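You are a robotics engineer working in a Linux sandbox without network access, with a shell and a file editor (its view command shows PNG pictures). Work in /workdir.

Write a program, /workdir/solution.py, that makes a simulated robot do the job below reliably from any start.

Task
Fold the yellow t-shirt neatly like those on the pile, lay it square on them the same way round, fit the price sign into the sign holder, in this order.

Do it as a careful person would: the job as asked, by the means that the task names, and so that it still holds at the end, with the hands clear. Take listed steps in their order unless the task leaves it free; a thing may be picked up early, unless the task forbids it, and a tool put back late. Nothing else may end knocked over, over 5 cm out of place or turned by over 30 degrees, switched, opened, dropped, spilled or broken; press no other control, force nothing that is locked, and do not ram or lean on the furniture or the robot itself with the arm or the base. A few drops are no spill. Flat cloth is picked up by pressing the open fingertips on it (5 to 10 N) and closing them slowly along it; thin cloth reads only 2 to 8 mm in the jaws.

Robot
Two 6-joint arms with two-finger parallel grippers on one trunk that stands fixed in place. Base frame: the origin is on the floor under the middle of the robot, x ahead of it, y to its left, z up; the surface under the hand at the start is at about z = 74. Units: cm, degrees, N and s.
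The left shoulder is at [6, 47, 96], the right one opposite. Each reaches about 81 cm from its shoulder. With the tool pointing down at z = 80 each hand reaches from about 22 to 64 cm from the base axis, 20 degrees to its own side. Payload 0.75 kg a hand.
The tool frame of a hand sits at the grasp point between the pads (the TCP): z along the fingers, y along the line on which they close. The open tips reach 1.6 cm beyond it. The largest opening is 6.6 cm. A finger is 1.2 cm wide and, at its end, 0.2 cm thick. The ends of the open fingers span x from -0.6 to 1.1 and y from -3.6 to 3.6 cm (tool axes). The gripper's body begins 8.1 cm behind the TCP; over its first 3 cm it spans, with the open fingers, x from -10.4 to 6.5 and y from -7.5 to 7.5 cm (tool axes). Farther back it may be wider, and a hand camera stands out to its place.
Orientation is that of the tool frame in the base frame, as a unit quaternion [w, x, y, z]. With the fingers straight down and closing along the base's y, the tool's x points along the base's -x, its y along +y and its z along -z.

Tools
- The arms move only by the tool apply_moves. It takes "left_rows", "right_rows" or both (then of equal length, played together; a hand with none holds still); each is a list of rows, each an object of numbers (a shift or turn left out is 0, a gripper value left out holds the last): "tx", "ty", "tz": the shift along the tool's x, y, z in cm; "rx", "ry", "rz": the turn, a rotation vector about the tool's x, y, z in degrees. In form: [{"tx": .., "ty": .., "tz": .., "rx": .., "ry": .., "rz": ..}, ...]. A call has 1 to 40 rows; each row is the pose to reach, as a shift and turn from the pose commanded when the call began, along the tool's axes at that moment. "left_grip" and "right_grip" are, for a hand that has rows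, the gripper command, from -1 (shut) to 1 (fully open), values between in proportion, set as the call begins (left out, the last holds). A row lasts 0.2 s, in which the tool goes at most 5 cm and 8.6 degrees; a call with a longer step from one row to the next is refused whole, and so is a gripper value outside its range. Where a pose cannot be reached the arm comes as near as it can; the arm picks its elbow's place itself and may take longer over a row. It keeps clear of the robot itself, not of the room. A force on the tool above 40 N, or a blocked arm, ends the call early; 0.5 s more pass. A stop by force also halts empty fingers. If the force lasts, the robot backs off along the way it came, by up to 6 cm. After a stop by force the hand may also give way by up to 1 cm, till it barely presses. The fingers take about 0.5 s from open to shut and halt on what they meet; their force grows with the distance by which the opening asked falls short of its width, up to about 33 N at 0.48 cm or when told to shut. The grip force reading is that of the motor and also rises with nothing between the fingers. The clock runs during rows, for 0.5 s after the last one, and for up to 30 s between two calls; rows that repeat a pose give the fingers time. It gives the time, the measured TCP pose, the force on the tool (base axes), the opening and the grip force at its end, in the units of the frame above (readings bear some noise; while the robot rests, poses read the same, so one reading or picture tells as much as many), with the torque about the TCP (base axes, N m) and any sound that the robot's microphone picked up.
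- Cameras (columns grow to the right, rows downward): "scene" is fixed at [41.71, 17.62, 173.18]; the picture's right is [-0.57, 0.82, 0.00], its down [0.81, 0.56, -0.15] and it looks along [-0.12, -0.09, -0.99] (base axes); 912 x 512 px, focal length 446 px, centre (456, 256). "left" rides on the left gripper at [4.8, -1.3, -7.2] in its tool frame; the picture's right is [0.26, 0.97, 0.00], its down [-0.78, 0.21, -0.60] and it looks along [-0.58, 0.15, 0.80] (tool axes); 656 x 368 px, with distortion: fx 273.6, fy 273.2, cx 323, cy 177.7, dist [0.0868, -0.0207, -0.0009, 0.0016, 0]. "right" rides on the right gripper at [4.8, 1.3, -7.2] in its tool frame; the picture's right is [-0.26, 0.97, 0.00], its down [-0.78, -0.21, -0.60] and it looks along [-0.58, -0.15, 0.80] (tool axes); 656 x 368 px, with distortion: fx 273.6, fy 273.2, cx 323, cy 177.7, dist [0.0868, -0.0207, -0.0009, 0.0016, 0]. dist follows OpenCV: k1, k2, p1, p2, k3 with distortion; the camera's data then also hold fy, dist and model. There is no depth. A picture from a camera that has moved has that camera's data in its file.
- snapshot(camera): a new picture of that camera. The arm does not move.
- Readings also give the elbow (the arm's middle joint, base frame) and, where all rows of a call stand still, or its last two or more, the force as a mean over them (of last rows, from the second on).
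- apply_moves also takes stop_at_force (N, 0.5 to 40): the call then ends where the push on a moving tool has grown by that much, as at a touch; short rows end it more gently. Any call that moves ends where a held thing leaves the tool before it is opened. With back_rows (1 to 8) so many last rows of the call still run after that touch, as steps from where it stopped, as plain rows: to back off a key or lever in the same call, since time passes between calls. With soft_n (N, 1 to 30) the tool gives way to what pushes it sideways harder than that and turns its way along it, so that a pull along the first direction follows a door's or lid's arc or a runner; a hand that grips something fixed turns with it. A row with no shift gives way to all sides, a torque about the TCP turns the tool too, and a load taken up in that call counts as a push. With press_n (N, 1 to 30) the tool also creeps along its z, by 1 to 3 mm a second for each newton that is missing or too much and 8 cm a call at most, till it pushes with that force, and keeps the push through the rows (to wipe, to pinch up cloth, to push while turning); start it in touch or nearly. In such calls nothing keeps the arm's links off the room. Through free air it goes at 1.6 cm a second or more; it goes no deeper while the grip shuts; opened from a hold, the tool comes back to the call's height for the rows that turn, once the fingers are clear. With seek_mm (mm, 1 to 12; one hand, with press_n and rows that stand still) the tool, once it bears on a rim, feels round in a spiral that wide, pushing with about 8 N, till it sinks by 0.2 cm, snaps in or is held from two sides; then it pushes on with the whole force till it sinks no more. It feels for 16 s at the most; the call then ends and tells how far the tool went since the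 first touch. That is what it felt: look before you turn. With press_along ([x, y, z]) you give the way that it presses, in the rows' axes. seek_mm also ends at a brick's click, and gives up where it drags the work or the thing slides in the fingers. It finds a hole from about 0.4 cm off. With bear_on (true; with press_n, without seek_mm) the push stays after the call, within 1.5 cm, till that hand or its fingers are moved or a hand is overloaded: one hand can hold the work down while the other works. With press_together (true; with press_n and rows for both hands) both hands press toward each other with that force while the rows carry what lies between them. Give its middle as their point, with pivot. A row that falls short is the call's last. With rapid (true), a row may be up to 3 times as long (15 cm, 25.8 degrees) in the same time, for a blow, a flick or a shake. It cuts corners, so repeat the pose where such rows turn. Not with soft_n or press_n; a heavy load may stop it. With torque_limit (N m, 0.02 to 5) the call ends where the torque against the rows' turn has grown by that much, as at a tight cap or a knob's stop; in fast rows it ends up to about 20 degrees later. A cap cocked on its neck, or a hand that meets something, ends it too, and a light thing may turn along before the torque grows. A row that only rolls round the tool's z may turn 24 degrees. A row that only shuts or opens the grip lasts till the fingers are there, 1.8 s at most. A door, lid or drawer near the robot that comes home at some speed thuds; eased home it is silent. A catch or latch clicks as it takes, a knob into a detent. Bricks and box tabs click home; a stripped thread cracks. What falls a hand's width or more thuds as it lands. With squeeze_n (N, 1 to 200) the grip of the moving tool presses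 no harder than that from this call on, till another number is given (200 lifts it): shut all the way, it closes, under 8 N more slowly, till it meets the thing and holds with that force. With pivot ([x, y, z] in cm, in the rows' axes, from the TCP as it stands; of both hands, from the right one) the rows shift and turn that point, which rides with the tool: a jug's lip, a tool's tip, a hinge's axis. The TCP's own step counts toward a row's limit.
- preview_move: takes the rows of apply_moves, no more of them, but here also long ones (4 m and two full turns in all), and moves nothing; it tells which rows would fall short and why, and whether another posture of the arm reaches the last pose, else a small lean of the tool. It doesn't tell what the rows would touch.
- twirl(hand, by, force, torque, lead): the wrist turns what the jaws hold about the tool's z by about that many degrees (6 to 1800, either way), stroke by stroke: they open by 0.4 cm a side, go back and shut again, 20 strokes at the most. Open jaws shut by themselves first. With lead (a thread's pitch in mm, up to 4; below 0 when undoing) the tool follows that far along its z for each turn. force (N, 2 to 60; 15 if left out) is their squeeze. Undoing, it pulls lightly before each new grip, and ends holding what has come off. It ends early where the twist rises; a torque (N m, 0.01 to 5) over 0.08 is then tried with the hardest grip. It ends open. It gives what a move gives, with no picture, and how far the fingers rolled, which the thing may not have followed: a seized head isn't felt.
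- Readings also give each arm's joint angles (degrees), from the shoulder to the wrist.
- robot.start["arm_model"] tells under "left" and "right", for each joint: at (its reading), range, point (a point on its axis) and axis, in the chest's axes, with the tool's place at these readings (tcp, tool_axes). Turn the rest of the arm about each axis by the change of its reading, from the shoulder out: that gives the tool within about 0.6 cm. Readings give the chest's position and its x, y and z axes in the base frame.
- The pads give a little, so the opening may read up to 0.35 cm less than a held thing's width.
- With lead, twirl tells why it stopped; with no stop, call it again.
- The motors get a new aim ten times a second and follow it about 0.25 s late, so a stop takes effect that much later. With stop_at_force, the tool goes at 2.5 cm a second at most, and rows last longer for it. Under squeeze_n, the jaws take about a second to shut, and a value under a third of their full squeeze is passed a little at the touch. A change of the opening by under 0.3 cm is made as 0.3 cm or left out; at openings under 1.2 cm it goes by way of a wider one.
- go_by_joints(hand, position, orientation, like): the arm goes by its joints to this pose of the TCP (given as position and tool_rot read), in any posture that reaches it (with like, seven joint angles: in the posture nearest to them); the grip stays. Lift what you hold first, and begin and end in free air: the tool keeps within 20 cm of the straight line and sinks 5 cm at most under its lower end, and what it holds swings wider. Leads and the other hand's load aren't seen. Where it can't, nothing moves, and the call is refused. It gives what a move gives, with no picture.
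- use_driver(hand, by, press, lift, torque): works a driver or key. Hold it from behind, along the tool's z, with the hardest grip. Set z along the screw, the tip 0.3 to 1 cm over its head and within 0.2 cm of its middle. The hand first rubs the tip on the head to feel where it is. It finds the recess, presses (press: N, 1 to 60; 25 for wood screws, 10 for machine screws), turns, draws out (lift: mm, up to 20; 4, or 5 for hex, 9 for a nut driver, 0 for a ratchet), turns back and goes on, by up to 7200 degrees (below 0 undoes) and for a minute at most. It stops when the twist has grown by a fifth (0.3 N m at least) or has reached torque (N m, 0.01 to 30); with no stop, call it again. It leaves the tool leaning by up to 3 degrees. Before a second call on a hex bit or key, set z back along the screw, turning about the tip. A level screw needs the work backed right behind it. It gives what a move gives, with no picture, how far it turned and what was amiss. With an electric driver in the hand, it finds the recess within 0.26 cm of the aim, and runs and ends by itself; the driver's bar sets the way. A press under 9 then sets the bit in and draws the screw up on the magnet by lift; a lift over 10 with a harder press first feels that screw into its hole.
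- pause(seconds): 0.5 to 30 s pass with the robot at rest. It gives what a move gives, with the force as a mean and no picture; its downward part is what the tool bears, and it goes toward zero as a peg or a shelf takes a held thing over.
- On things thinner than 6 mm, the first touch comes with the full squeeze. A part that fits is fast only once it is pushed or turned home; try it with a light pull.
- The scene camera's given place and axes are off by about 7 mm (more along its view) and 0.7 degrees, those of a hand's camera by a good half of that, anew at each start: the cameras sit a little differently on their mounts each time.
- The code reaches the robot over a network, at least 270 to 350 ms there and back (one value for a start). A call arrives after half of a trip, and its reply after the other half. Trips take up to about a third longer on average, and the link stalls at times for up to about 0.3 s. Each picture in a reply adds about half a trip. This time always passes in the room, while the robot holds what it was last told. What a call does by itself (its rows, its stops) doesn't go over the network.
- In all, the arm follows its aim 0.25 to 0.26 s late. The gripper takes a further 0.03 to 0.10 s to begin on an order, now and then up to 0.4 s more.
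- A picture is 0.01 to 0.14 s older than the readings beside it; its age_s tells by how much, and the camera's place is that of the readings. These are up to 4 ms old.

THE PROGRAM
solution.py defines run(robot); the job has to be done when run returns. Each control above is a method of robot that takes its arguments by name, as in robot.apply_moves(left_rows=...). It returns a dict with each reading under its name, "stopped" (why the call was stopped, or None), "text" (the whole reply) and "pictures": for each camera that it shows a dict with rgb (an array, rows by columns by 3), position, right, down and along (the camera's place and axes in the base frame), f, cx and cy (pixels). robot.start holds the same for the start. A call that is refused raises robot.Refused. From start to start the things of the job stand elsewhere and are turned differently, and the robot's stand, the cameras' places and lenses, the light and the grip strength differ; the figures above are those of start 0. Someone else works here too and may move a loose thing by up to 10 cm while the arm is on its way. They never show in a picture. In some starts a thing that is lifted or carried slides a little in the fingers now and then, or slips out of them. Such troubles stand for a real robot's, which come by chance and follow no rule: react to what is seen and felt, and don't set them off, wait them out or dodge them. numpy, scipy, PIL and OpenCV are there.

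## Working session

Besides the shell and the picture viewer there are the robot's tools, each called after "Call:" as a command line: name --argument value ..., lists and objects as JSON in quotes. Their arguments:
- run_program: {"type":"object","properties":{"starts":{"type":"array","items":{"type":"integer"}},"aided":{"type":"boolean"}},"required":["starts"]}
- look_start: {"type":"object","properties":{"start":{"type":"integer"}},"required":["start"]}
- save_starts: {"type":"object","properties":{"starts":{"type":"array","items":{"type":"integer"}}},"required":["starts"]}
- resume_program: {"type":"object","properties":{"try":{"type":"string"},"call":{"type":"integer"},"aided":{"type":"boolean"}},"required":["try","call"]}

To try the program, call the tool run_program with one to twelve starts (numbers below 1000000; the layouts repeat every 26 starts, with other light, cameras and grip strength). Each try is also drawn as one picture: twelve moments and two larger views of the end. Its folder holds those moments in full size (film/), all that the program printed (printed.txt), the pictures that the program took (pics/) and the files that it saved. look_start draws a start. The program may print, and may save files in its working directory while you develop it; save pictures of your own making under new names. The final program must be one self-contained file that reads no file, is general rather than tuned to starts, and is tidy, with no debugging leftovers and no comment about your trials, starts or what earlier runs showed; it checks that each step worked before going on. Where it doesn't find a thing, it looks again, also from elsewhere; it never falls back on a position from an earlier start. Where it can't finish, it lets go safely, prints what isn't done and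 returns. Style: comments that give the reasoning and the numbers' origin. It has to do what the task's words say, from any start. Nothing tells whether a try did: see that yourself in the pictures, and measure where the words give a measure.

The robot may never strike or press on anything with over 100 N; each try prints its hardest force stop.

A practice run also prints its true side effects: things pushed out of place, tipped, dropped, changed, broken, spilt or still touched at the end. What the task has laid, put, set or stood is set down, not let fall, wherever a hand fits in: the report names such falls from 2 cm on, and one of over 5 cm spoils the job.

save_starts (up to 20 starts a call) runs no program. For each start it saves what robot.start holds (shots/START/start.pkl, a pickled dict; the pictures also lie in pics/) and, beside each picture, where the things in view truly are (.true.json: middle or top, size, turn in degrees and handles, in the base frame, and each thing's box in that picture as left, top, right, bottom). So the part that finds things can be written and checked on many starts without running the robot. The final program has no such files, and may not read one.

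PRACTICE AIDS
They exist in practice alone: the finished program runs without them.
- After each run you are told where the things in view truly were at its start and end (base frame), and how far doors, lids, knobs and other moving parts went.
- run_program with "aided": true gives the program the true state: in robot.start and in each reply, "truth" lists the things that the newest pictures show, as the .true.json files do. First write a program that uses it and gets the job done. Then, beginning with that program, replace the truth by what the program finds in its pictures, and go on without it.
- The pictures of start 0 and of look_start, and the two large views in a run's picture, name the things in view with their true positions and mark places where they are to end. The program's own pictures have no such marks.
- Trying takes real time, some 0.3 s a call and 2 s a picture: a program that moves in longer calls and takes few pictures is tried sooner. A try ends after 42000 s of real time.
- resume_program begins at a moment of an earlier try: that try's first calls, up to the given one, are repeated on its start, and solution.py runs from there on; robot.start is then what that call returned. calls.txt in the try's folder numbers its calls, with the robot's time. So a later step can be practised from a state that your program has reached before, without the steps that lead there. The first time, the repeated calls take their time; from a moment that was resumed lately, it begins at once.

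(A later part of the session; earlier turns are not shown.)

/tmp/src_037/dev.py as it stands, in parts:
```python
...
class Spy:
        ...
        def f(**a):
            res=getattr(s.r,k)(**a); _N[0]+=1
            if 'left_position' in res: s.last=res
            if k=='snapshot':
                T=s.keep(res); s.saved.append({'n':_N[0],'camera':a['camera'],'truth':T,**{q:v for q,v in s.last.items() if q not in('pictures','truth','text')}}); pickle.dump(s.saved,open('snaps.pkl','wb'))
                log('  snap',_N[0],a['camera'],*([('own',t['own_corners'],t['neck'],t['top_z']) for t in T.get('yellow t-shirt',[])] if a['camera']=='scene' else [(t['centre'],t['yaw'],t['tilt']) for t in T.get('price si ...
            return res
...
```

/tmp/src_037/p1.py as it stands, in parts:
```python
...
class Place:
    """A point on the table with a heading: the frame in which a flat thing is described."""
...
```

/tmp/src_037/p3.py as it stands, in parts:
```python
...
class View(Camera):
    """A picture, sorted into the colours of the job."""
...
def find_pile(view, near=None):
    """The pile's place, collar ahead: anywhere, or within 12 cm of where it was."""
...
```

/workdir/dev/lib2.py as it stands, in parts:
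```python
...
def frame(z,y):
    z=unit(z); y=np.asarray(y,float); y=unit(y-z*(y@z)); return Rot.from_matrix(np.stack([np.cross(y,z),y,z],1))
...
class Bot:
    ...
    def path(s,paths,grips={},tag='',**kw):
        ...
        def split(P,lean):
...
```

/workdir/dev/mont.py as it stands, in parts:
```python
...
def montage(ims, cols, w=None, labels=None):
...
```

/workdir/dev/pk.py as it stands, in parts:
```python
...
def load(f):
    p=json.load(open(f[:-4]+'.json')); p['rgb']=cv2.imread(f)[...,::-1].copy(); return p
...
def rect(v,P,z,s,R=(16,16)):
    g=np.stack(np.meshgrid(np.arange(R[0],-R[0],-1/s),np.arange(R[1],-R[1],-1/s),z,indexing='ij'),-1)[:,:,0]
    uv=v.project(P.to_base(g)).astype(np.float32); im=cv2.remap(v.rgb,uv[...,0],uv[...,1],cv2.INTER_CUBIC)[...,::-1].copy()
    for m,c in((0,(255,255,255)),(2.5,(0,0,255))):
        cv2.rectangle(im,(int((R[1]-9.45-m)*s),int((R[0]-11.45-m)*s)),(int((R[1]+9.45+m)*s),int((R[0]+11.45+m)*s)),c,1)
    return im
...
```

Call:
run_program --starts '[104,105,106,107,112,117,120,121,122,123,127,129]' --aided false

```text
start 104: the program ran to its end; ended at 311 s after 161 calls; force stops 0; side effects: none; picture: runs/037_start104/film.png
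truly, at the start (base frame, cm): yellow t-shirt middle [47.8, 38.2, 77.2], its own corners (two of the hem, then the upper outer ends) [[39.8, 35.9, 74.2], [46.4, 38.4, 74.2], [53.7, 28.5, 74.1], [41.2, 44.9, 74.1]], the middle of its top edge [55.8, 36.6, 74.5], 19% lying open; price sign middle [32.0, -7.2, 76.5], turned -63.0 degrees; sign holder top [33.5, 1.0, 74.6], turned -90.0 degrees; folded yellow t-shirt middle [50.3, 3.6, 77.1], turned -86.0 degrees; folded yellow t-shirt middle [50.3, 4.1, 75.0], turned -89.0 degrees; lacquer tin middle [41.0, -26.0, 77.1], turned 0.0 degrees; lacquer tin middle [42.0, -36.0, 77.1], turned 0.0 degrees; cinnamon tin middle [65.0, 60.0, 76.3], turned -90.0 degrees; striped napkin middle [45.9, 71.3, 76.5], its own corners [[38.0, 72.8, 74.1], [42.0, 65.0, 74.2], [41.5, 62.3, 74.1], [56.0, 75.6, 75.0]], 19% lying open; ink tin middle [75.0, -10.5, 77.1], turned -90.0 degrees
truly, at the end (base frame, cm): yellow t-shirt middle [48.5, 3.3, 79.8], its own corners (two of the hem, then the upper outer ends) [[55.3, -0.5, 78.3], [57.8, 0.8, 78.3], [45.7, 6.1, 80.1], [50.4, 3.6, 78.2]], the middle of its top edge [59.0, 3.5, 78.9], 25% lying open; price sign middle [33.5, 0.9, 77.1], turned -91.0 degrees; sign holder top [33.5, 1.0, 74.6], turned -90.0 degrees; lacquer tin middle [40.5, -46.0, 77.1], turned 0.0 degrees; striped napkin middle [45.9, 71.3, 76.5], its own corners [[38.0, 72.8, 74.1], [42.0, 65.0, 74.2], [41.5, 62.3, 74.1], [56.0, 75.6, 75.0]], 19% lying open; lacquer tin middle [42.0, -36.0, 77.1], turned 0.0 degrees
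Done: the t-shirt lies folded on the pile, and the price sign is in its holder.

start 105: the program ran to its end; ended at 361 s after 197 calls; force stops 0; side effects: none; picture: runs/037_start105/film.png
truly, at the start (base frame, cm): yellow t-shirt middle [54.6, 22.5, 77.2], its own corners (two of the hem, then the upper outer ends) [[46.5, 24.6, 74.2], [53.6, 23.4, 74.2], [54.7, 11.1, 74.1], [52.5, 31.6, 74.1]], the middle of its top edge [60.6, 17.0, 74.5], 19% lying open; price sign middle [40.5, -13.0, 76.5], turned -100.0 degrees; sign holder top [38.5, -4.0, 74.6], turned -90.0 degrees; lacquer tin middle [46.0, -31.0, 77.1], turned 0.0 degrees; folded yellow t-shirt middle [57.2, -1.8, 77.1], turned -76.0 degrees; folded yellow t-shirt middle [57.1, -0.9, 75.0], turned -78.0 degrees
truly, at the end (base frame, cm): yellow t-shirt middle [54.0, -4.3, 79.7], its own corners (two of the hem, then the upper outer ends) [[63.9, -1.7, 78.3], [64.4, -5.8, 78.3], [53.0, -0.8, 79.7], [53.2, -4.5, 78.3]], the middle of its top edge [64.0, -3.7, 80.0], 27% lying open; price sign middle [38.5, -4.1, 77.1], turned -91.0 degrees; sign holder top [38.5, -4.0, 74.6], turned -90.0 degrees; lacquer tin middle [45.5, -51.0, 77.1], turned 0.0 degrees; striped napkin middle [50.9, 66.3, 76.5], its own corners [[43.1, 67.8, 74.1], [47.1, 60.0, 74.2], [46.5, 57.2, 74.1], [61.1, 70.6, 75.0]], 19% lying open; lacquer tin middle [47.0, -41.0, 77.1], turned 0.0 degrees
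Done: the t-shirt lies folded on the pile, and the price sign is in its holder.

start 106: the program ran to its end; ended at 540 s after 292 calls; force stops 0; side effects: none; picture: runs/037_start106/film.png
truly, at the start (base frame, cm): yellow t-shirt middle [53.9, 14.6, 77.2], its own corners (two of the hem, then the upper outer ends) [[45.9, 12.1, 74.2], [52.5, 14.8, 74.2], [60.0, 5.0, 74.1], [47.2, 21.2, 74.1]], the middle of its top edge [61.9, 13.2, 74.5], 19% lying open; price sign middle [37.7, -30.6, 76.5], turned -76.0 degrees; sign holder top [33.5, -19.0, 74.6], turned -90.0 degrees; folded yellow t-shirt middle [55.7, -19.7, 77.1], turned -88.0 degrees; folded yellow t-shirt middle [55.5, -19.3, 75.0], turned -91.0 degrees; lacquer tin middle [41.0, -46.0, 77.1], turned 0.0 degrees; cinnamon tin middle [65.0, 40.0, 76.3], turned -90.0 degrees; striped napkin middle [45.9, 51.3, 76.5], its own corners [[38.0, 52.8, 74.1], [42.0, 45.0, 74.2], [41.5, 42.3, 74.1], [56.0, 55.6, 75.0]], 19% lying open
truly, at the end (base frame, cm): yellow t-shirt middle [54.3, -17.2, 79.5], its own corners (two of the hem, then the upper outer ends) [[63.6, -17.0, 78.3], [65.5, -20.4, 78.3], [55.8, -12.4, 79.0], [55.4, -20.1, 78.8]], the middle of its top edge [64.5, -15.0, 79.3], 25% lying open; price sign middle [33.4, -19.1, 77.1], turned -90.0 degrees; sign holder top [33.5, -19.0, 74.6], turned -90.0 degrees; lacquer tin middle [40.5, -66.0, 77.1], turned 0.0 degrees; lacquer tin middle [42.0, -56.0, 77.1], turned 0.0 degrees; lacquer tin middle [41.0, -46.0, 77.1], turned 0.0 degrees; striped napkin middle [45.9, 51.6, 76.1], its own corners [[38.0, 52.9, 74.1], [42.0, 45.1, 74.2], [42.3, 41.2, 74.1], [55.0, 55.3, 75.3]], 21% lying open
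Done: the t-shirt lies folded on the pile, and the price sign is in its holder.

start 107: the program ran to its end; ended at 354 s after 177 calls; force stops 0; side effects: none; picture: runs/037_start107/film.png
truly, at the start (base frame, cm): yellow t-shirt middle [61.9, 24.0, 77.2], its own corners (two of the hem, then the upper outer ends) [[53.6, 24.7, 74.2], [60.8, 24.7, 74.2], [63.8, 12.7, 74.1], [58.3, 32.6, 74.1]], the middle of its top edge [68.7, 19.6, 74.5], 19% lying open; price sign middle [35.1, -24.3, 76.5], turned -67.0 degrees; sign holder top [38.5, -14.0, 74.6], turned -90.0 degrees; folded yellow t-shirt middle [55.4, -16.3, 77.1], turned -72.0 degrees; folded yellow t-shirt middle [55.2, -15.6, 75.0], turned -75.0 degrees; lacquer tin middle [46.0, -41.0, 77.1], turned 0.0 degrees; lacquer tin middle [47.0, -51.0, 77.1], turned 0.0 degrees
truly, at the end (base frame, cm): yellow t-shirt middle [52.3, -15.2, 79.4], its own corners (two of the hem, then the upper outer ends) [[61.0, -14.9, 78.3], [64.6, -20.4, 78.3], [52.6, -12.7, 79.6], [50.8, -15.8, 79.4]], the middle of its top edge [62.7, -13.8, 79.1], 28% lying open; price sign middle [38.4, -14.2, 77.1], turned -91.0 degrees; sign holder top [38.5, -14.0, 74.6], turned -90.0 degrees; lacquer tin middle [45.5, -61.0, 77.1], turned 0.0 degrees; lacquer tin middle [47.0, -51.0, 77.1], turned 0.0 degrees; striped napkin middle [50.9, 56.3, 76.5], its own corners [[43.1, 57.8, 74.1], [47.0, 50.0, 74.2], [46.5, 47.2, 74.1], [61.1, 60.6, 75.0]], 19% lying open; lacquer tin middle [46.0, -41.0, 77.1], turned 0.0 degrees
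Done: the t-shirt lies folded on the pile, and the price sign is in its holder.

start 112: the program ran to its end; ended at 393 s after 213 calls; force stops 0; side effects: none; picture: runs/037_start112/film.png
truly, at the start (base frame, cm): yellow t-shirt middle [55.2, 25.8, 77.2], its own corners (two of the hem, then the upper outer ends) [[47.1, 23.6, 74.2], [53.9, 26.0, 74.2], [60.9, 15.9, 74.1], [48.8, 32.6, 74.1]], the middle of its top edge [63.1, 24.0, 74.5], 19% lying open; price sign middle [31.2, -22.5, 76.5], turned -103.0 degrees; sign holder top [33.5, -14.0, 74.6], turned -90.0 degrees; folded yellow t-shirt middle [50.3, -16.3, 77.1], turned -74.0 degrees; folded yellow t-shirt middle [50.1, -15.5, 75.0], turned -77.0 degrees; lacquer tin middle [41.0, -41.0, 77.1], turned 0.0 degrees
truly, at the end (base frame, cm): yellow t-shirt middle [47.1, -14.9, 79.7], its own corners (two of the hem, then the upper outer ends) [[55.7, -12.4, 78.3], [57.7, -21.4, 79.0], [48.9, -14.9, 80.2], [44.9, -17.1, 78.2]], the middle of its top edge [57.2, -12.3, 79.2], 27% lying open; price sign middle [33.4, -13.9, 77.1], turned -91.0 degrees; lacquer tin middle [40.5, -61.0, 77.1], turned 0.0 degrees; lacquer tin middle [42.0, -51.0, 77.1], turned 0.0 degrees; striped napkin middle [45.9, 56.3, 76.5], its own corners [[38.1, 57.8, 74.1], [42.0, 50.0, 74.2], [41.5, 47.2, 74.1], [56.1, 60.6, 75.0]], 19% lying open; lacquer tin middle [41.0, -41.0, 77.1], turned 0.0 degrees
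Done: the t-shirt lies folded on the pile, and the price sign is in its holder.

start 117: the program ran to its end; ended at 378 s after 200 calls; force stops 0; side effects: none; picture: runs/037_start117/film.png
truly, at the start (base frame, cm): yellow t-shirt middle [61.2, 29.7, 77.2], its own corners (two of the hem, then the upper outer ends) [[52.9, 30.2, 74.2], [60.0, 30.4, 74.2], [63.5, 18.5, 74.1], [57.3, 38.2, 74.1]], the middle of its top edge [68.2, 25.5, 74.5], 19% lying open; price sign middle [45.5, -14.4, 76.5], turned -102.0 degrees; sign holder top [38.5, -4.0, 74.6], turned -90.0 degrees; folded yellow t-shirt middle [59.2, 3.4, 77.1], turned -117.0 degrees; lacquer tin middle [46.0, -31.0, 77.1], turned 0.0 degrees; folded yellow t-shirt middle [59.0, 4.3, 75.0], turned -119.0 degrees; striped napkin middle [50.9, 66.3, 76.5], its own corners [[43.1, 67.8, 74.1], [47.1, 60.0, 74.2], [46.5, 57.2, 74.1], [61.1, 70.6, 75.0]], 19% lying open; cinnamon tin middle [70.0, 55.0, 76.3], turned -90.0 degrees; chocolate pack middle [70.0, 60.5, 76.5], turned 0.0 degrees; lacquer tin middle [47.0, -41.0, 77.1], turned 0.0 degrees
truly, at the end (base frame, cm): yellow t-shirt middle [56.5, 2.1, 80.3], its own corners (two of the hem, then the upper outer ends) [[63.1, -6.2, 78.4], [65.0, -2.3, 78.5], [59.8, 2.9, 80.4], [56.9, 1.5, 78.8]], the middle of its top edge [66.8, -0.7, 78.9], 21% lying open; price sign middle [38.4, -4.2, 77.1], turned -90.0 degrees; sign holder top [38.5, -4.0, 74.6], turned -90.0 degrees; lacquer tin middle [45.5, -51.0, 77.1], turned 0.0 degrees; striped napkin middle [50.9, 66.3, 76.5], its own corners [[43.1, 67.8, 74.1], [47.1, 60.0, 74.2], [46.5, 57.2, 74.1], [61.1, 70.6, 75.0]], 19% lying open; lacquer tin middle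 [47.0, -41.0, 77.1], turned 0.0 degrees
Done: the t-shirt lies folded on the pile, and the price sign is in its holder.

start 120: the program ran to its end; ended at 470 s after 252 calls; force stops 0; side effects: none; picture: runs/037_start120/film.png
truly, at the start (base frame, cm): yellow t-shirt middle [57.1, 33.7, 77.2], its own corners (two of the hem, then the upper outer ends) [[49.6, 30.0, 74.2], [55.8, 33.7, 74.2], [64.6, 25.2, 74.1], [49.5, 39.2, 74.1]], the middle of its top edge [65.2, 33.6, 74.5], 19% lying open; price sign middle [32.4, -7.5, 76.5], turned -120.0 degrees; sign holder top [33.5, 1.0, 74.6], turned -90.0 degrees; lacquer tin middle [41.0, -26.0, 77.1], turned 0.0 degrees; folded yellow t-shirt middle [56.0, -2.8, 77.1], turned -91.0 degrees; folded yellow t-shirt middle [55.9, -2.7, 75.0], turned -94.0 degrees
truly, at the end (base frame, cm): yellow t-shirt middle [52.6, -4.6, 79.3], its own corners (two of the hem, then the upper outer ends) [[61.3, -3.5, 78.3], [64.1, -9.5, 78.3], [56.4, -0.2, 79.0], [52.6, -6.6, 78.2]], the middle of its top edge [63.2, -4.1, 78.9], 27% lying open; price sign middle [33.5, 0.9, 77.1], turned -90.0 degrees; lacquer tin middle [40.5, -46.0, 77.1], turned 0.0 degrees; striped napkin middle [45.9, 71.3, 76.5], its own corners [[38.0, 72.8, 74.1], [42.0, 65.0, 74.2], [41.5, 62.3, 74.1], [56.0, 75.6, 75.0]], 19% lying open; lacquer tin middle [42.0, -36.0, 77.1], turned 0.0 degrees
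Done: the t-shirt lies folded on the pile, and the price sign is in its holder.

start 121: the program ran to its end; ended at 413 s after 219 calls; force stops 0; side effects: none; picture: runs/037_start121/film.png
truly, at the start (base frame, cm): yellow t-shirt middle [64.7, 35.3, 77.2], its own corners (two of the hem, then the upper outer ends) [[57.7, 30.7, 74.2], [63.3, 35.1, 74.2], [73.1, 27.6, 74.1], [56.5, 39.8, 74.1]], the middle of its top edge [72.8, 36.0, 74.5], 19% lying open; price sign middle [47.5, -8.1, 76.5], turned -71.0 degrees; sign holder top [43.5, -4.0, 74.6], turned -90.0 degrees; lacquer tin middle [51.0, -31.0, 77.1], turned 0.0 degrees; folded yellow t-shirt middle [65.8, -3.7, 77.1], turned -95.0 degrees; folded yellow t-shirt middle [65.6, -3.9, 75.0], turned -98.0 degrees; lacquer tin middle [52.0, -41.0, 77.1], turned 0.0 degrees
truly, at the end (base frame, cm): yellow t-shirt middle [62.7, -2.9, 79.7], its own corners (two of the hem, then the upper outer ends) [[74.1, -0.9, 78.3], [73.1, -6.0, 78.3], [64.3, -2.3, 80.4], [63.4, -5.4, 78.2]], the middle of its top edge [73.2, -4.8, 79.1], 25% lying open; price sign middle [43.4, -4.1, 77.1], turned -92.0 degrees; sign holder top [43.5, -4.0, 74.6], turned -90.0 degrees; lacquer tin middle [50.5, -51.0, 77.1], turned 0.0 degrees; striped napkin middle [55.9, 66.3, 76.5], its own corners [[48.0, 67.8, 74.1], [52.0, 60.0, 74.2], [51.5, 57.3, 74.1], [66.0, 70.6, 75.0]], 19% lying open; lacquer tin middle [52.0, -41.0, 77.1], turned 0.0 degrees
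Done: the t-shirt lies folded on the pile, and the price sign is in its holder.

start 122: the program ran to its end; ended at 459 s after 238 calls; force stops 1, the hardest at 40 N; side effects: none; picture: runs/037_start122/film.png
truly, at the start (base frame, cm): yellow t-shirt middle [56.0, 39.6, 77.2], its own corners (two of the hem, then the upper outer ends) [[47.8, 38.0, 74.2], [54.7, 40.0, 74.2], [61.0, 29.4, 74.1], [50.0, 46.9, 74.1]], the middle of its top edge [63.8, 37.3, 74.5], 19% lying open; price sign middle [50.3, -12.3, 76.5], turned -67.0 degrees; sign holder top [43.5, 1.0, 74.6], turned -90.0 degrees; lacquer tin middle [51.0, -26.0, 77.1], turned 0.0 degrees; folded yellow t-shirt middle [65.9, 6.9, 77.1], turned -109.0 degrees; folded yellow t-shirt middle [65.7, 7.5, 75.0], turned -112.0 degrees; lacquer tin middle [52.0, -36.0, 77.1], turned 0.0 degrees
truly, at the end (base frame, cm): yellow t-shirt middle [63.8, 7.7, 79.5], its own corners (two of the hem, then the upper outer ends) [[64.4, 3.2, 78.3], [72.8, -3.7, 78.3], [65.9, 11.3, 79.0], [67.1, 3.7, 78.3]], the middle of its top edge [75.3, 3.3, 78.8], 27% lying open; price sign middle [43.4, 0.8, 77.1], turned -90.0 degrees; lacquer tin middle [50.5, -46.0, 77.1], turned 0.0 degrees; striped napkin middle [55.9, 71.3, 76.5], its own corners [[48.1, 72.8, 74.1], [52.1, 65.0, 74.2], [51.5, 62.2, 74.1], [66.1, 75.6, 75.0]], 19% lying open
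Done: the t-shirt lies folded on the pile, and the price sign is in its holder.

start 123: the program ran to its end; ended at 398 s after 209 calls; force stops 0; side effects: none; picture: runs/037_start123/film.png
truly, at the start (base frame, cm): yellow t-shirt middle [60.5, 17.1, 77.2], its own corners (two of the hem, then the upper outer ends) [[52.3, 16.2, 74.2], [59.3, 17.6, 74.2], [64.7, 6.5, 74.1], [55.3, 24.9, 74.1]], the middle of its top edge [68.1, 14.2, 74.5], 19% lying open; price sign middle [34.6, -15.6, 76.5], turned -66.0 degrees; sign holder top [38.5, -14.0, 74.6], turned -90.0 degrees; folded yellow t-shirt middle [57.4, -16.0, 77.1], turned -83.0 degrees; folded yellow t-shirt middle [57.5, -15.3, 75.0], turned -86.0 degrees; lacquer tin middle [46.0, -41.0, 77.1], turned 0.0 degrees
truly, at the end (base frame, cm): yellow t-shirt middle [54.3, -14.4, 80.1], its own corners (two of the hem, then the upper outer ends) [[60.4, -18.9, 78.3], [65.1, -15.8, 78.3], [55.2, -13.2, 80.6], [53.5, -14.0, 78.8]], the middle of its top edge [64.4, -15.6, 79.6], 25% lying open; price sign middle [38.5, -14.0, 77.1], turned -90.0 degrees; lacquer tin middle [45.5, -61.0, 77.1], turned 0.0 degrees; lacquer tin middle [47.0, -51.0, 77.1], turned 0.0 degrees; striped napkin middle [50.9, 56.3, 76.5], its own corners [[43.1, 57.8, 74.1], [47.0, 50.0, 74.2], [46.5, 47.2, 74.1], [61.1, 60.6, 75.0]], 19% lying open; lacquer tin middle [46.0, -41.0, 77.1], turned 0.0 degrees
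Done: the t-shirt lies folded on the pile, and the price sign is in its holder.

start 127: the program ran to its end; ended at 403 s after 215 calls; force stops 0; side effects: none; picture: runs/037_start127/film.png
truly, at the start (base frame, cm): yellow t-shirt middle [57.9, 29.6, 77.2], its own corners (two of the hem, then the upper outer ends) [[49.6, 29.2, 74.2], [56.7, 30.1, 74.2], [61.4, 18.7, 74.1], [53.1, 37.7, 74.1]], the middle of its top edge [65.3, 26.2, 74.5], 19% lying open; price sign middle [46.4, -18.3, 76.5], turned -68.0 degrees; sign holder top [43.5, -9.0, 74.6], turned -90.0 degrees
truly, at the end (base frame, cm): yellow t-shirt middle [67.5, -9.3, 79.6], its own corners (two of the hem, then the upper outer ends) [[77.9, -8.6, 76.8], [77.3, -13.0, 77.8], [65.8, -6.6, 80.4], [68.2, -10.0, 78.8]], the middle of its top edge [77.7, -9.3, 79.3], 25% lying open; price sign middle [43.5, -9.1, 77.1], turned -91.0 degrees; sign holder top [43.5, -9.0, 74.6], turned -90.0 degrees; lacquer tin middle [50.5, -56.0, 77.1], turned 0.0 degrees; striped napkin middle [55.9, 61.3, 76.5], its own corners [[48.1, 62.8, 74.1], [52.0, 55.0, 74.2], [51.5, 52.2, 74.1], [66.1, 65.6, 75.0]], 19% lying open; lacquer tin middle [52.0, -46.0, 77.1], turned 0.0 degrees
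Done: the t-shirt lies folded on the pile, and the price sign is in its holder.

start 129: the program ran to its end; ended at 317 s after 151 calls; force stops 0; side effects: none; picture: runs/037_start129/film.png
truly, at the start (base frame, cm): yellow t-shirt middle [57.1, 24.5, 77.2], its own corners (two of the hem, then the upper outer ends) [[48.9, 25.7, 74.2], [56.0, 25.3, 74.2], [58.5, 13.2, 74.1], [54.0, 33.3, 74.1]], the middle of its top edge [63.7, 19.8, 74.5], 19% lying open; price sign middle [46.6, -17.8, 76.5], turned -70.0 degrees; sign holder top [43.5, -4.0, 74.6], turned -90.0 degrees; lacquer tin middle [51.0, -31.0, 77.1], turned 0.0 degrees; folded yellow t-shirt middle [64.4, -1.7, 77.1], turned -67.0 degrees; folded yellow t-shirt middle [64.1, -1.4, 75.0], turned -70.0 degrees; striped napkin middle [55.9, 66.3, 76.5], its own corners [[48.0, 67.8, 74.1], [52.0, 60.0, 74.2], [51.5, 57.3, 74.1], [66.0, 70.6, 75.0]], 19% lying open; cinnamon tin middle [75.0, 55.0, 76.3], turned -90.0 degrees; lacquer tin middle [52.0, -41.0, 77.1], turned 0.0 degrees
truly, at the end (base frame, cm): yellow t-shirt middle [49.4, 20.8, 76.0], its own corners (two of the hem, then the upper outer ends) [[41.9, 25.4, 74.1], [46.4, 20.8, 74.1], [47.6, 8.6, 74.1], [50.3, 31.1, 74.1]], the middle of its top edge [55.8, 14.0, 74.4], 23% lying open; price sign middle [43.4, -4.1, 77.1], turned -90.0 degrees; sign holder top [43.5, -4.0, 74.6], turned -90.0 degrees; lacquer tin middle [50.5, -51.0, 77.1], turned 0.0 degrees; striped napkin middle [55.9, 66.3, 76.5], its own corners [[48.0, 67.8, 74.1], [52.0, 60.0, 74.2], [51.5, 57.3, 74.1], [66.0, 70.6, 75.0]], 19% lying open; lacquer tin middle [52.0, -41.0, 77.1], turned 0.0 degrees
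Not done: folding the t-shirt onto the pile; the pile does not come within reach.
Not done: putting the pile back in its place; the pile cannot be pushed home.
```

```bash
cd /workdir && cp solution.py /tmp/solution_037.py && ls runs/037_start104 runs/037_start104/film runs/037_start104/pics | head -80; ls runs/037_start129/pics; cat runs/037_start129/calls.txt | cut -c1-160 | head -80
```

```text
runs/037_start104:
calls.txt
film
film.png
pics
printed.txt
solution.py

runs/037_start104/film:
00_0s.png
01_14s.png
02_29s.png
03_45s.png
04_59s.png
05_86s.png
06_111s.png
07_142s.png
08_170s.png
09_207s.png
10_258s.png
11_311s.png

runs/037_start104/pics:
000_left.json
000_left.png
000_right.json
000_right.png
000_scene.json
000_scene.png
003_scene.json
003_scene.png
006_scene.json
006_scene.png
008_scene.json
008_scene.png
010_scene.json
010_scene.png
012_scene.json
012_scene.png
017_scene.json
017_scene.png
018_scene.json
018_scene.png
019_scene.json
019_scene.png
020_scene.json
020_scene.png
022_scene.json
022_scene.png
032_scene.json
032_scene.png
035_scene.json
035_scene.png
060_scene.json
060_scene.png
063_scene.json
063_scene.png
098_scene.json
098_scene.png
100_scene.json
100_scene.png
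123_scene.json
123_scene.png
147_scene.json
147_scene.png
148_scene.json
148_scene.png
154_right.json
154_right.png
160_right.json
160_right.png
186_right.json
186_right.png
000_left.json
000_left.png
000_right.json
000_right.png
000_scene.json
000_scene.png
003_scene.json
003_scene.png
006_scene.json
006_scene.png
008_scene.json
008_scene.png
010_scene.json
010_scene.png
012_scene.json
012_scene.png
017_scene.json
017_scene.png
018_scene.json
018_scene.png
019_scene.json
019_scene.png
027_right.json
027_right.png
050_scene.json
050_scene.png
051_scene.json
051_scene.png
053_scene.json
053_scene.png
063_scene.json
063_scene.png
066_scene.json
066_scene.png
075_scene.json
075_scene.png
078_scene.json
078_scene.png
087_scene.json
087_scene.png
090_scene.json
090_scene.png
099_scene.json
099_scene.png
102_scene.json
102_scene.png
111_scene.json
111_scene.png
113_scene.json
113_scene.png
122_scene.json
122_scene.png
124_scene.json
124_scene.png
133_scene.json
133_scene.png
134_scene.json
134_scene.png
135_scene.json
135_scene.png
141_right.json
141_right.png
147_right.json
147_right.png
173_right.json
173_right.png
1 1.9 s go_by_joints
2 4.5 s go_by_joints
3 4.9 s snapshot
4 10.4 s apply_moves
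5 10.8 s snapshot
6 12.9 s apply_moves
7 13.3 s snapshot
8 15.8 s apply_moves
9 16.2 s snapshot
10 18.3 s apply_moves
11 18.7 s snapshot
12 20.1 s apply_moves
13 24.0 s go_by_joints
14 27.7 s go_by_joints
15 28.1 s snapshot
16 28.8 s snapshot
17 29.6 s snapshot
18 47.2 s apply_moves
19 48.5 s apply_moves
20 50.0 s apply_moves
21 51.3 s apply_moves
22 52.7 s apply_moves
23 53.0 s snapshot
24 56.8 s apply_moves
25 58.0 s apply_moves
26 59.3 s apply_moves
27 60.5 s apply_moves
28 62.5 s apply_moves
29 64.6 s apply_moves
30 65.9 s apply_moves
31 67.2 s apply_moves
32 68.4 s apply_moves
33 70.1 s apply_moves
34 71.6 s apply_moves
35 72.8 s apply_moves
36 74.8 s apply_moves
37 76.2 s apply_moves
38 77.7 s apply_moves
39 78.9 s apply_moves
40 81.4 s go_by_joints
41 81.8 s snapshot
42 87.5 s snapshot
43 91.5 s apply_moves
44 91.9 s snapshot
45 94.4 s apply_moves
46 96.8 s apply_moves
47 98.5 s apply_moves
48 99.8 s apply_moves
49 101.4 s apply_moves
50 102.4 s apply_moves
51 104.7 s go_by_joints
52 105.1 s snapshot
53 115.4 s apply_moves
54 115.7 s snapshot
55 117.6 s apply_moves
56 119.1 s apply_moves
57 121.0 s apply_moves
58 123.3 s apply_moves
59 124.6 s apply_moves
60 126.1 s apply_moves
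61 128.4 s go_by_joints
62 128.8 s snapshot
63 138.9 s apply_moves
64 139.3 s snapshot
65 141.1 s apply_moves
66 142.7 s apply_moves
67 144.6 s apply_moves
68 146.8 s apply_moves
69 148.1 s apply_moves
70 149.5 s apply_moves
71 151.9 s go_by_joints
72 152.3 s snapshot
73 162.6 s apply_moves
74 163.0 s snapshot
75 165.0 s apply_moves
76 166.5 s apply_moves
77 168.3 s apply_moves
78 171.8 s apply_moves
79 173.0 s apply_moves
80 174.5 s apply_moves
```

View /workdir/runs/037_start129/film.png

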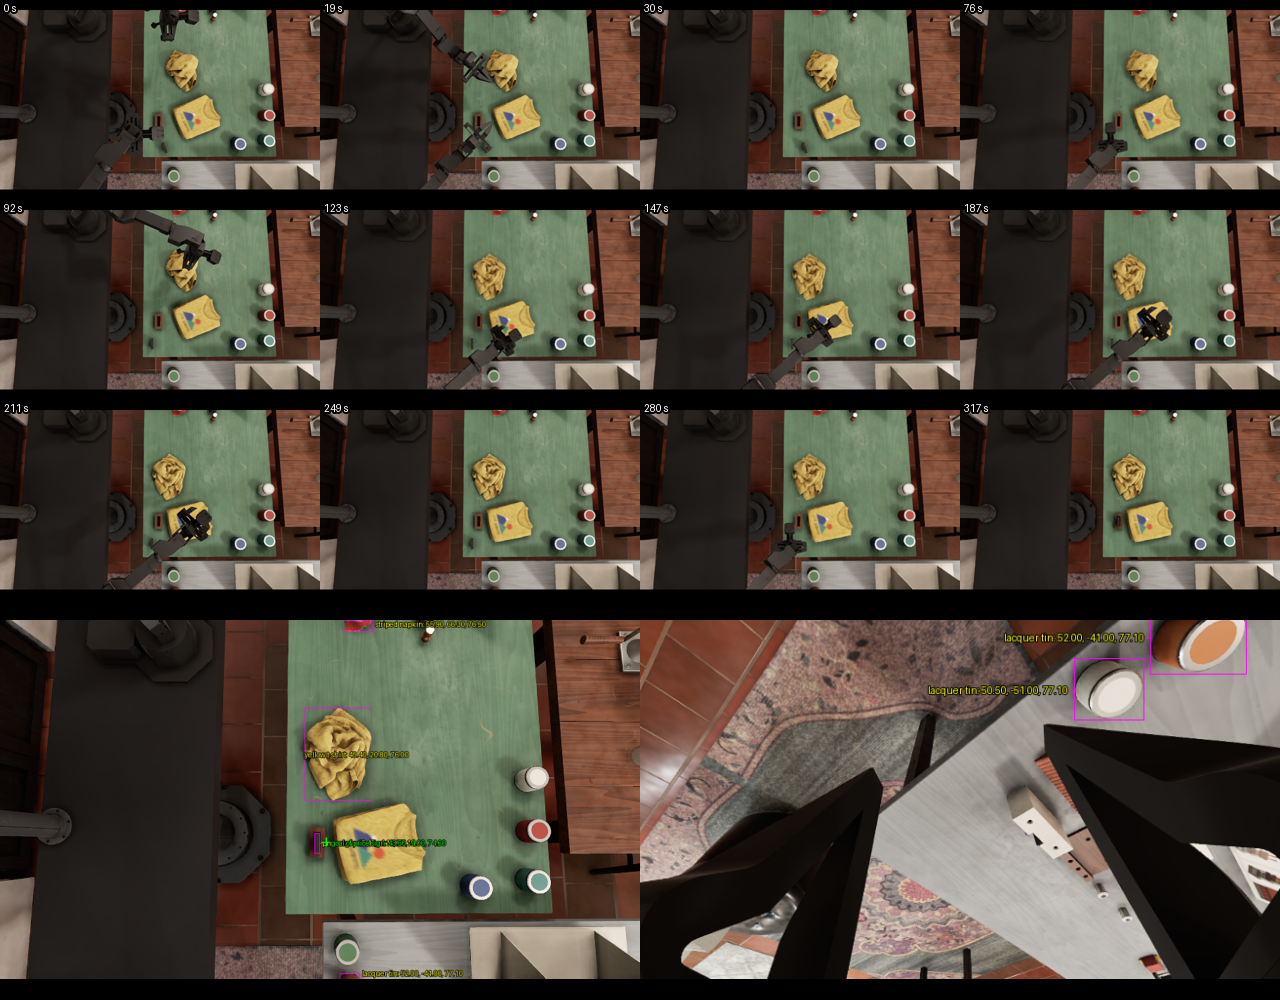

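```bash
cd /workdir && cat > dev/un.py <<'E'
"""un.py run "starts" [stages] [scale] [cols]: pictures of an unaided run in the pile's frame (no log needed).
Replays the calibration from the saved pictures is not possible, so the camera is as given."""
import sys,glob,re,json,numpy as np,cv2; sys.path.insert(0,'/workdir/dev')
from mont import montage
from pk import *
def stages(d):
    fs=sorted(glob.glob(d+'/pics/*_scene.png')); num=[int(f.split('/')[-1][:3]) for f in fs]
    gaps=[i for i in range(1,len(fs)) if num[i]-num[i-1]>=17]
    return fs,num,gaps
if __name__=='__main__':
    run=sys.argv[1]
    for n in sys.argv[2].split():
        fs,num,gaps=stages(f'/workdir/runs/{run}_start{n}'); print(n,num,[num[g] for g in gaps])
E
python3 dev/un.py 037 "104 105 106 107 112 117 120 121 122 123 127"; cat runs/037_start104/pics/147_scene.json; cat dev/mont.py; cat dev/e27.py 2>/dev/null | head -80; cat mk.sh
```

```text
104 [0, 3, 6, 8, 10, 12, 17, 18, 19, 20, 22, 32, 35, 60, 63, 98, 100, 123, 147, 148] [60, 98, 123, 147]
105 [0, 4, 7, 9, 11, 13, 18, 19, 20, 49, 50, 52, 62, 65, 75, 76, 79, 107, 109, 142, 144, 161, 185, 186] [49, 107, 142, 161, 185]
106 [0, 3, 6, 8, 10, 12, 17, 18, 19, 20, 22, 32, 35, 45, 46, 49, 74, 77, 109, 111, 124, 148, 149, 151, 160, 162, 170, 171, 211, 251, 287] [74, 109, 148, 211, 251, 287]
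107 [0, 3, 6, 8, 10, 12, 17, 18, 19, 20, 22, 33, 36, 46, 47, 50, 80, 82, 116, 118, 131, 155, 156, 158, 166, 167] [80, 116, 155]
112 [0, 3, 6, 8, 10, 12, 17, 18, 19, 20, 21, 27, 37, 38, 44, 53, 54, 55, 62, 102, 104, 141, 143, 158, 168, 192, 193, 195, 203, 204] [102, 141, 192]
117 [0, 3, 6, 8, 10, 12, 17, 18, 19, 46, 47, 48, 54, 64, 67, 76, 77, 80, 106, 108, 138, 140, 153, 177, 178, 180, 188, 189] [46, 106, 138, 177]
120 [0, 3, 6, 8, 10, 12, 17, 18, 19, 20, 21, 27, 37, 40, 50, 51, 54, 79, 81, 115, 117, 133, 143, 167, 168, 207, 248] [79, 115, 167, 207, 248]
121 [0, 3, 6, 8, 10, 12, 19, 20, 21, 50, 51, 52, 58, 68, 71, 80, 81, 83, 111, 113, 146, 148, 161, 185, 186, 188, 196, 198, 207, 208] [50, 111, 146, 185]
122 [0, 3, 6, 8, 10, 12, 17, 18, 19, 50, 51, 52, 58, 68, 71, 80, 82, 91, 92, 94, 118, 124, 156, 158, 171, 195, 196, 198, 206, 208, 216, 218, 226, 227] [50, 118, 156, 195]
123 [0, 3, 6, 8, 10, 12, 17, 18, 19, 20, 22, 32, 33, 39, 49, 50, 51, 58, 100, 106, 143, 145, 168, 192, 193, 195, 203, 204] [100, 143, 168, 192]
127 [0, 4, 7, 9, 11, 13, 18, 19, 20, 48, 49, 51, 61, 64, 74, 76, 85, 86, 88, 111, 113, 143, 145, 156, 180, 181, 183, 191, 193, 201, 202] [48, 111, 143, 180]
{"position": [12.19, 12.04, 172.26], "right": [-0.1479, -0.989, 0.0], "down": [-0.9529, 0.1425, -0.2676], "along": [0.2647, -0.0396, -0.9635], "f": 703.4, "cx": 456.0, "cy": 256.0, "age_s": 0.051}import cv2, numpy as np, sys
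def montage(ims, cols, w=None, labels=None):
    out=[]
    for i,im in enumerate(ims):
        if isinstance(im,str): im=cv2.imread(im)
        if w: im=cv2.resize(im,(w,int(im.shape[0]*w/im.shape[1])),interpolation=cv2.INTER_AREA)
        im=im.copy()
        if labels: cv2.putText(im,str(labels[i]),(5,18),cv2.FONT_HERSHEY_SIMPLEX,0.6,(255,255,255),2)
        out.append(im)
    H=max(i.shape[0] for i in out); W=max(i.shape[1] for i in out)
    rows=(len(out)+cols-1)//cols
    M=np.zeros((rows*H,cols*W,3),np.uint8)
    for i,im in enumerate(out):
        r,c=divmod(i,cols); M[r*H:r*H+im.shape[0],c*W:c*W+im.shape[1]]=im
    return M

def hang(self,middle,tag):
    a=self.arms; self.scene(); t=TRUTH['yellow t-shirt'][0]
    c=(a.tip('left')+a.tip('right'))/2; P=Place(c,middle.heading); q=P.to_own(np.array(t['own_corners']+[t['neck']]))-UP*c[2]
    log('HANG',tag,'lag %.1f'%((a.lag('left')-a.lag('right'))@middle.left),' '.join('%d,%d,%d'%tuple(np.round(x)) for x in q))
Job.hang=hang
def inspect(self):
    P=self.room.pile
    for h in HANDS:
        self.arms.go(h,radial(h,at(P.origin-way(bearing(h,P.origin))*21,90),30),jaws=6.6,hold=2); self.picture(h); log('SIDE',h); self.arms.park()
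Job.inspect=inspect
Job.spoil=0; Job.mode=property(lambda s:int(round(float(s.robot.start['pictures']['scene']['position'][0]),1) not in (64.4,47.5,19.6,8.7,52.5,80.1,)))
def main(robot):
    f=Job.survey
    def survey(s): f(s); log('MODE',s.mode); J.append(s)
    J=[]; Job.survey=survey
    _run(robot); state(J[0],'end',J[0].room.pile)
#!/bin/sh
cd /workdir; cat src/p1.py src/p2.py src/p3.py src/p4.py src/p5.py src/p6.py src/dev.py dev/$1.py > solution.py
```

```bash
cd /workdir && cat > dev/un.py <<'E'
"""un.py run "starts" what(flat,doubled,packet,end) [scale] [cols]: pictures of an unaided run in the pile's frame."""
import sys,glob,re,json,pickle,os,numpy as np,cv2; sys.path.insert(0,'/workdir/dev')
from mont import montage
from pk import *
def V(f):
    p=load(f); v=View(p); v.rgb=p['rgb']; return v
def stages(d):
    if os.path.exists(d+'/un.pkl'): return pickle.load(open(d+'/un.pkl','rb'))
    fs=sorted(glob.glob(d+'/pics/*_scene.png')); num=[int(f.split('/')[-1][:3]) for f in fs]
    rights=[int(f.split('/')[-1][:3]) for f in glob.glob(d+'/pics/*_right.png')]
    gaps=[i for i in range(1,len(fs)) if num[i]-num[i-1]>=20 and not any(num[i-1]<r<num[i] for r in rights)]
    out={'end':fs[-1]}
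    if gaps:
        g=gaps[0]; P=None
        for k in (g-2,g-3,g-1):
            P=find_pile(V(fs[k]))
            if P: break
        out.update(pile=(P.origin,P.heading),bare=fs[k],flat=fs[g])
        if len(gaps)>1: out['doubled']=fs[gaps[1]]
        if len(gaps)>2: out['packet']=fs[gaps[-1]]
    pickle.dump(out,open(d+'/un.pkl','wb')); return out
if __name__=='__main__':
    run=sys.argv[1]; s=float(sys.argv[4]) if len(sys.argv)>4 else 11; L=[]
    for n in sys.argv[2].split():
        S=stages(f'/workdir/runs/{run}_start{n}')
        for w in sys.argv[3].split(','):
            if w not in S or 'pile' not in S: continue
            P=Place(*S['pile']); v=V(S[w])
            if w=='flat': im=rect(v,Place(P(3,22),P.heading),74.5,s/2,(36,36))
            else: im=rect(v,P,77.5 if w=='bare' else 79.8,s,(16,23 if w=='doubled' else 16))
            L.append((im,n))
    cv2.imwrite('/workdir/view/a.jpg',montage([a for a,_ in L],int(sys.argv[5]) if len(sys.argv)>5 else 6,None,[b for _,b in L]))
E
python3 dev/un.py 037 "104 105 106 107 112 117 120 121 122 123 127" packet 12 4
```

```text
(no output)
```

View /workdir/view/a.jpg

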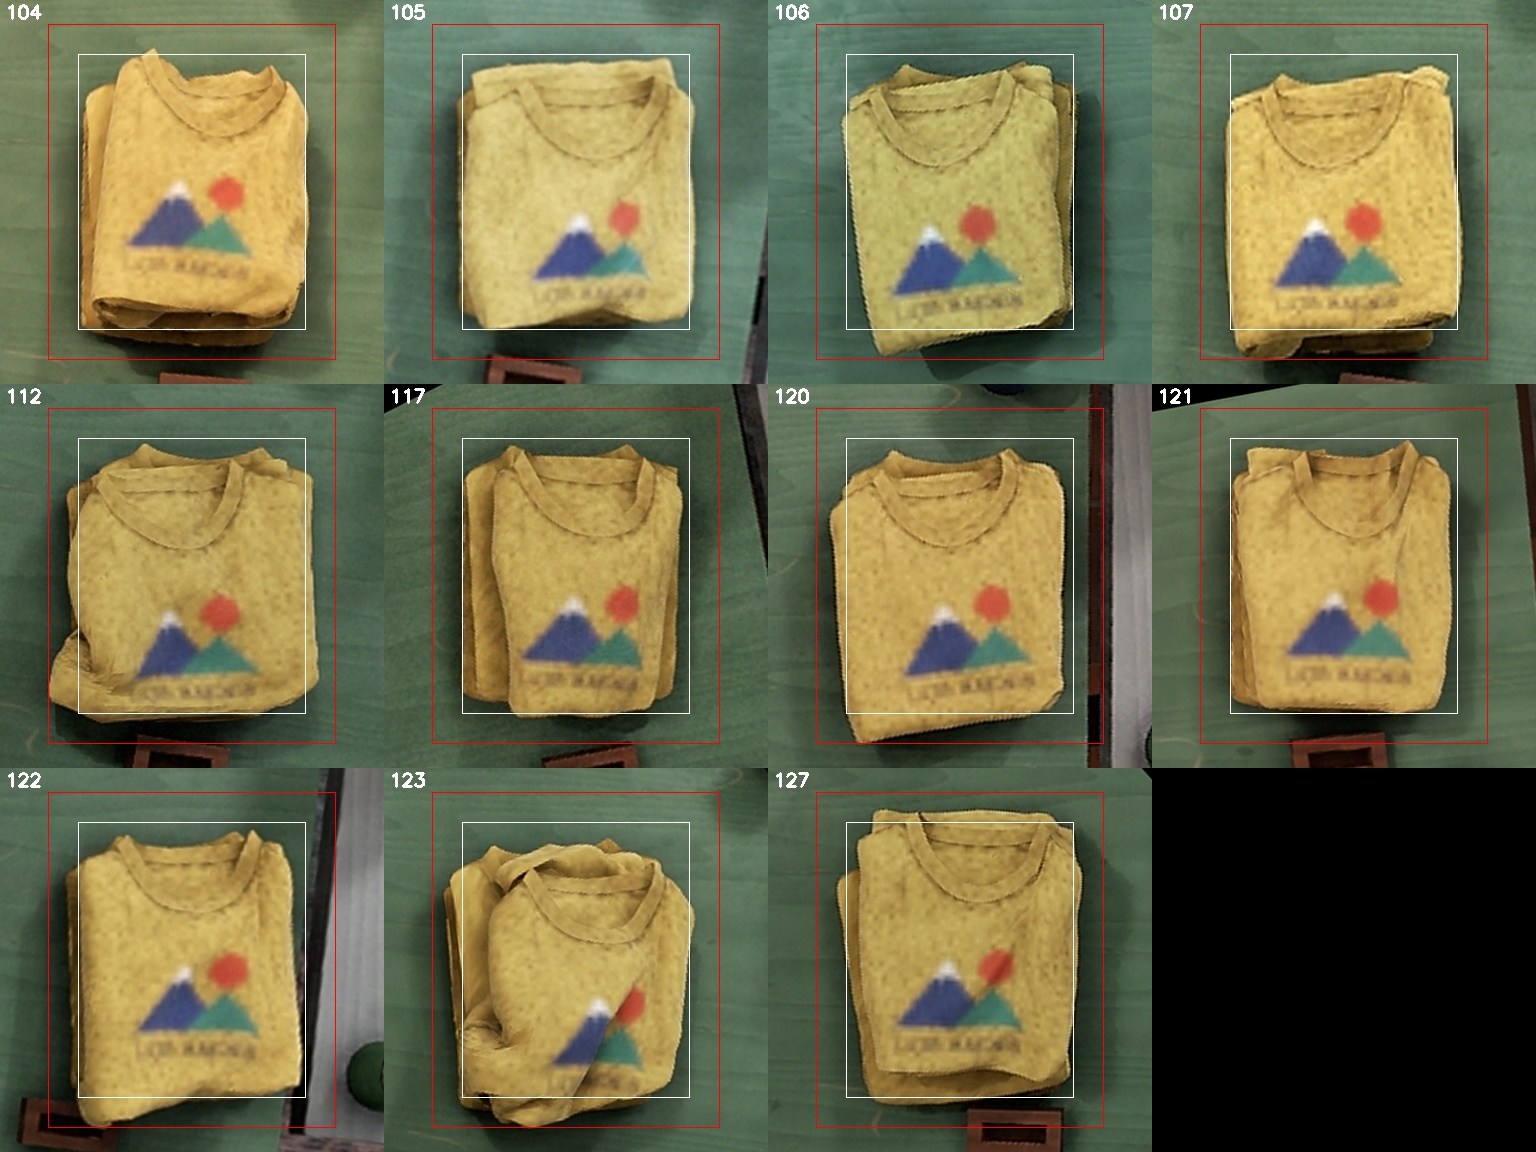

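```bash
cd /workdir && python3 dev/un.py 037 "104 105 106 107 112 117 120 121 122 123 127" doubled 8 4; cp view/a.jpg view/b.jpg; python3 dev/un.py 037 "104 105 106 107 112 117 120 121 122 123 127" flat 10 4
```

```text
(no output)
```

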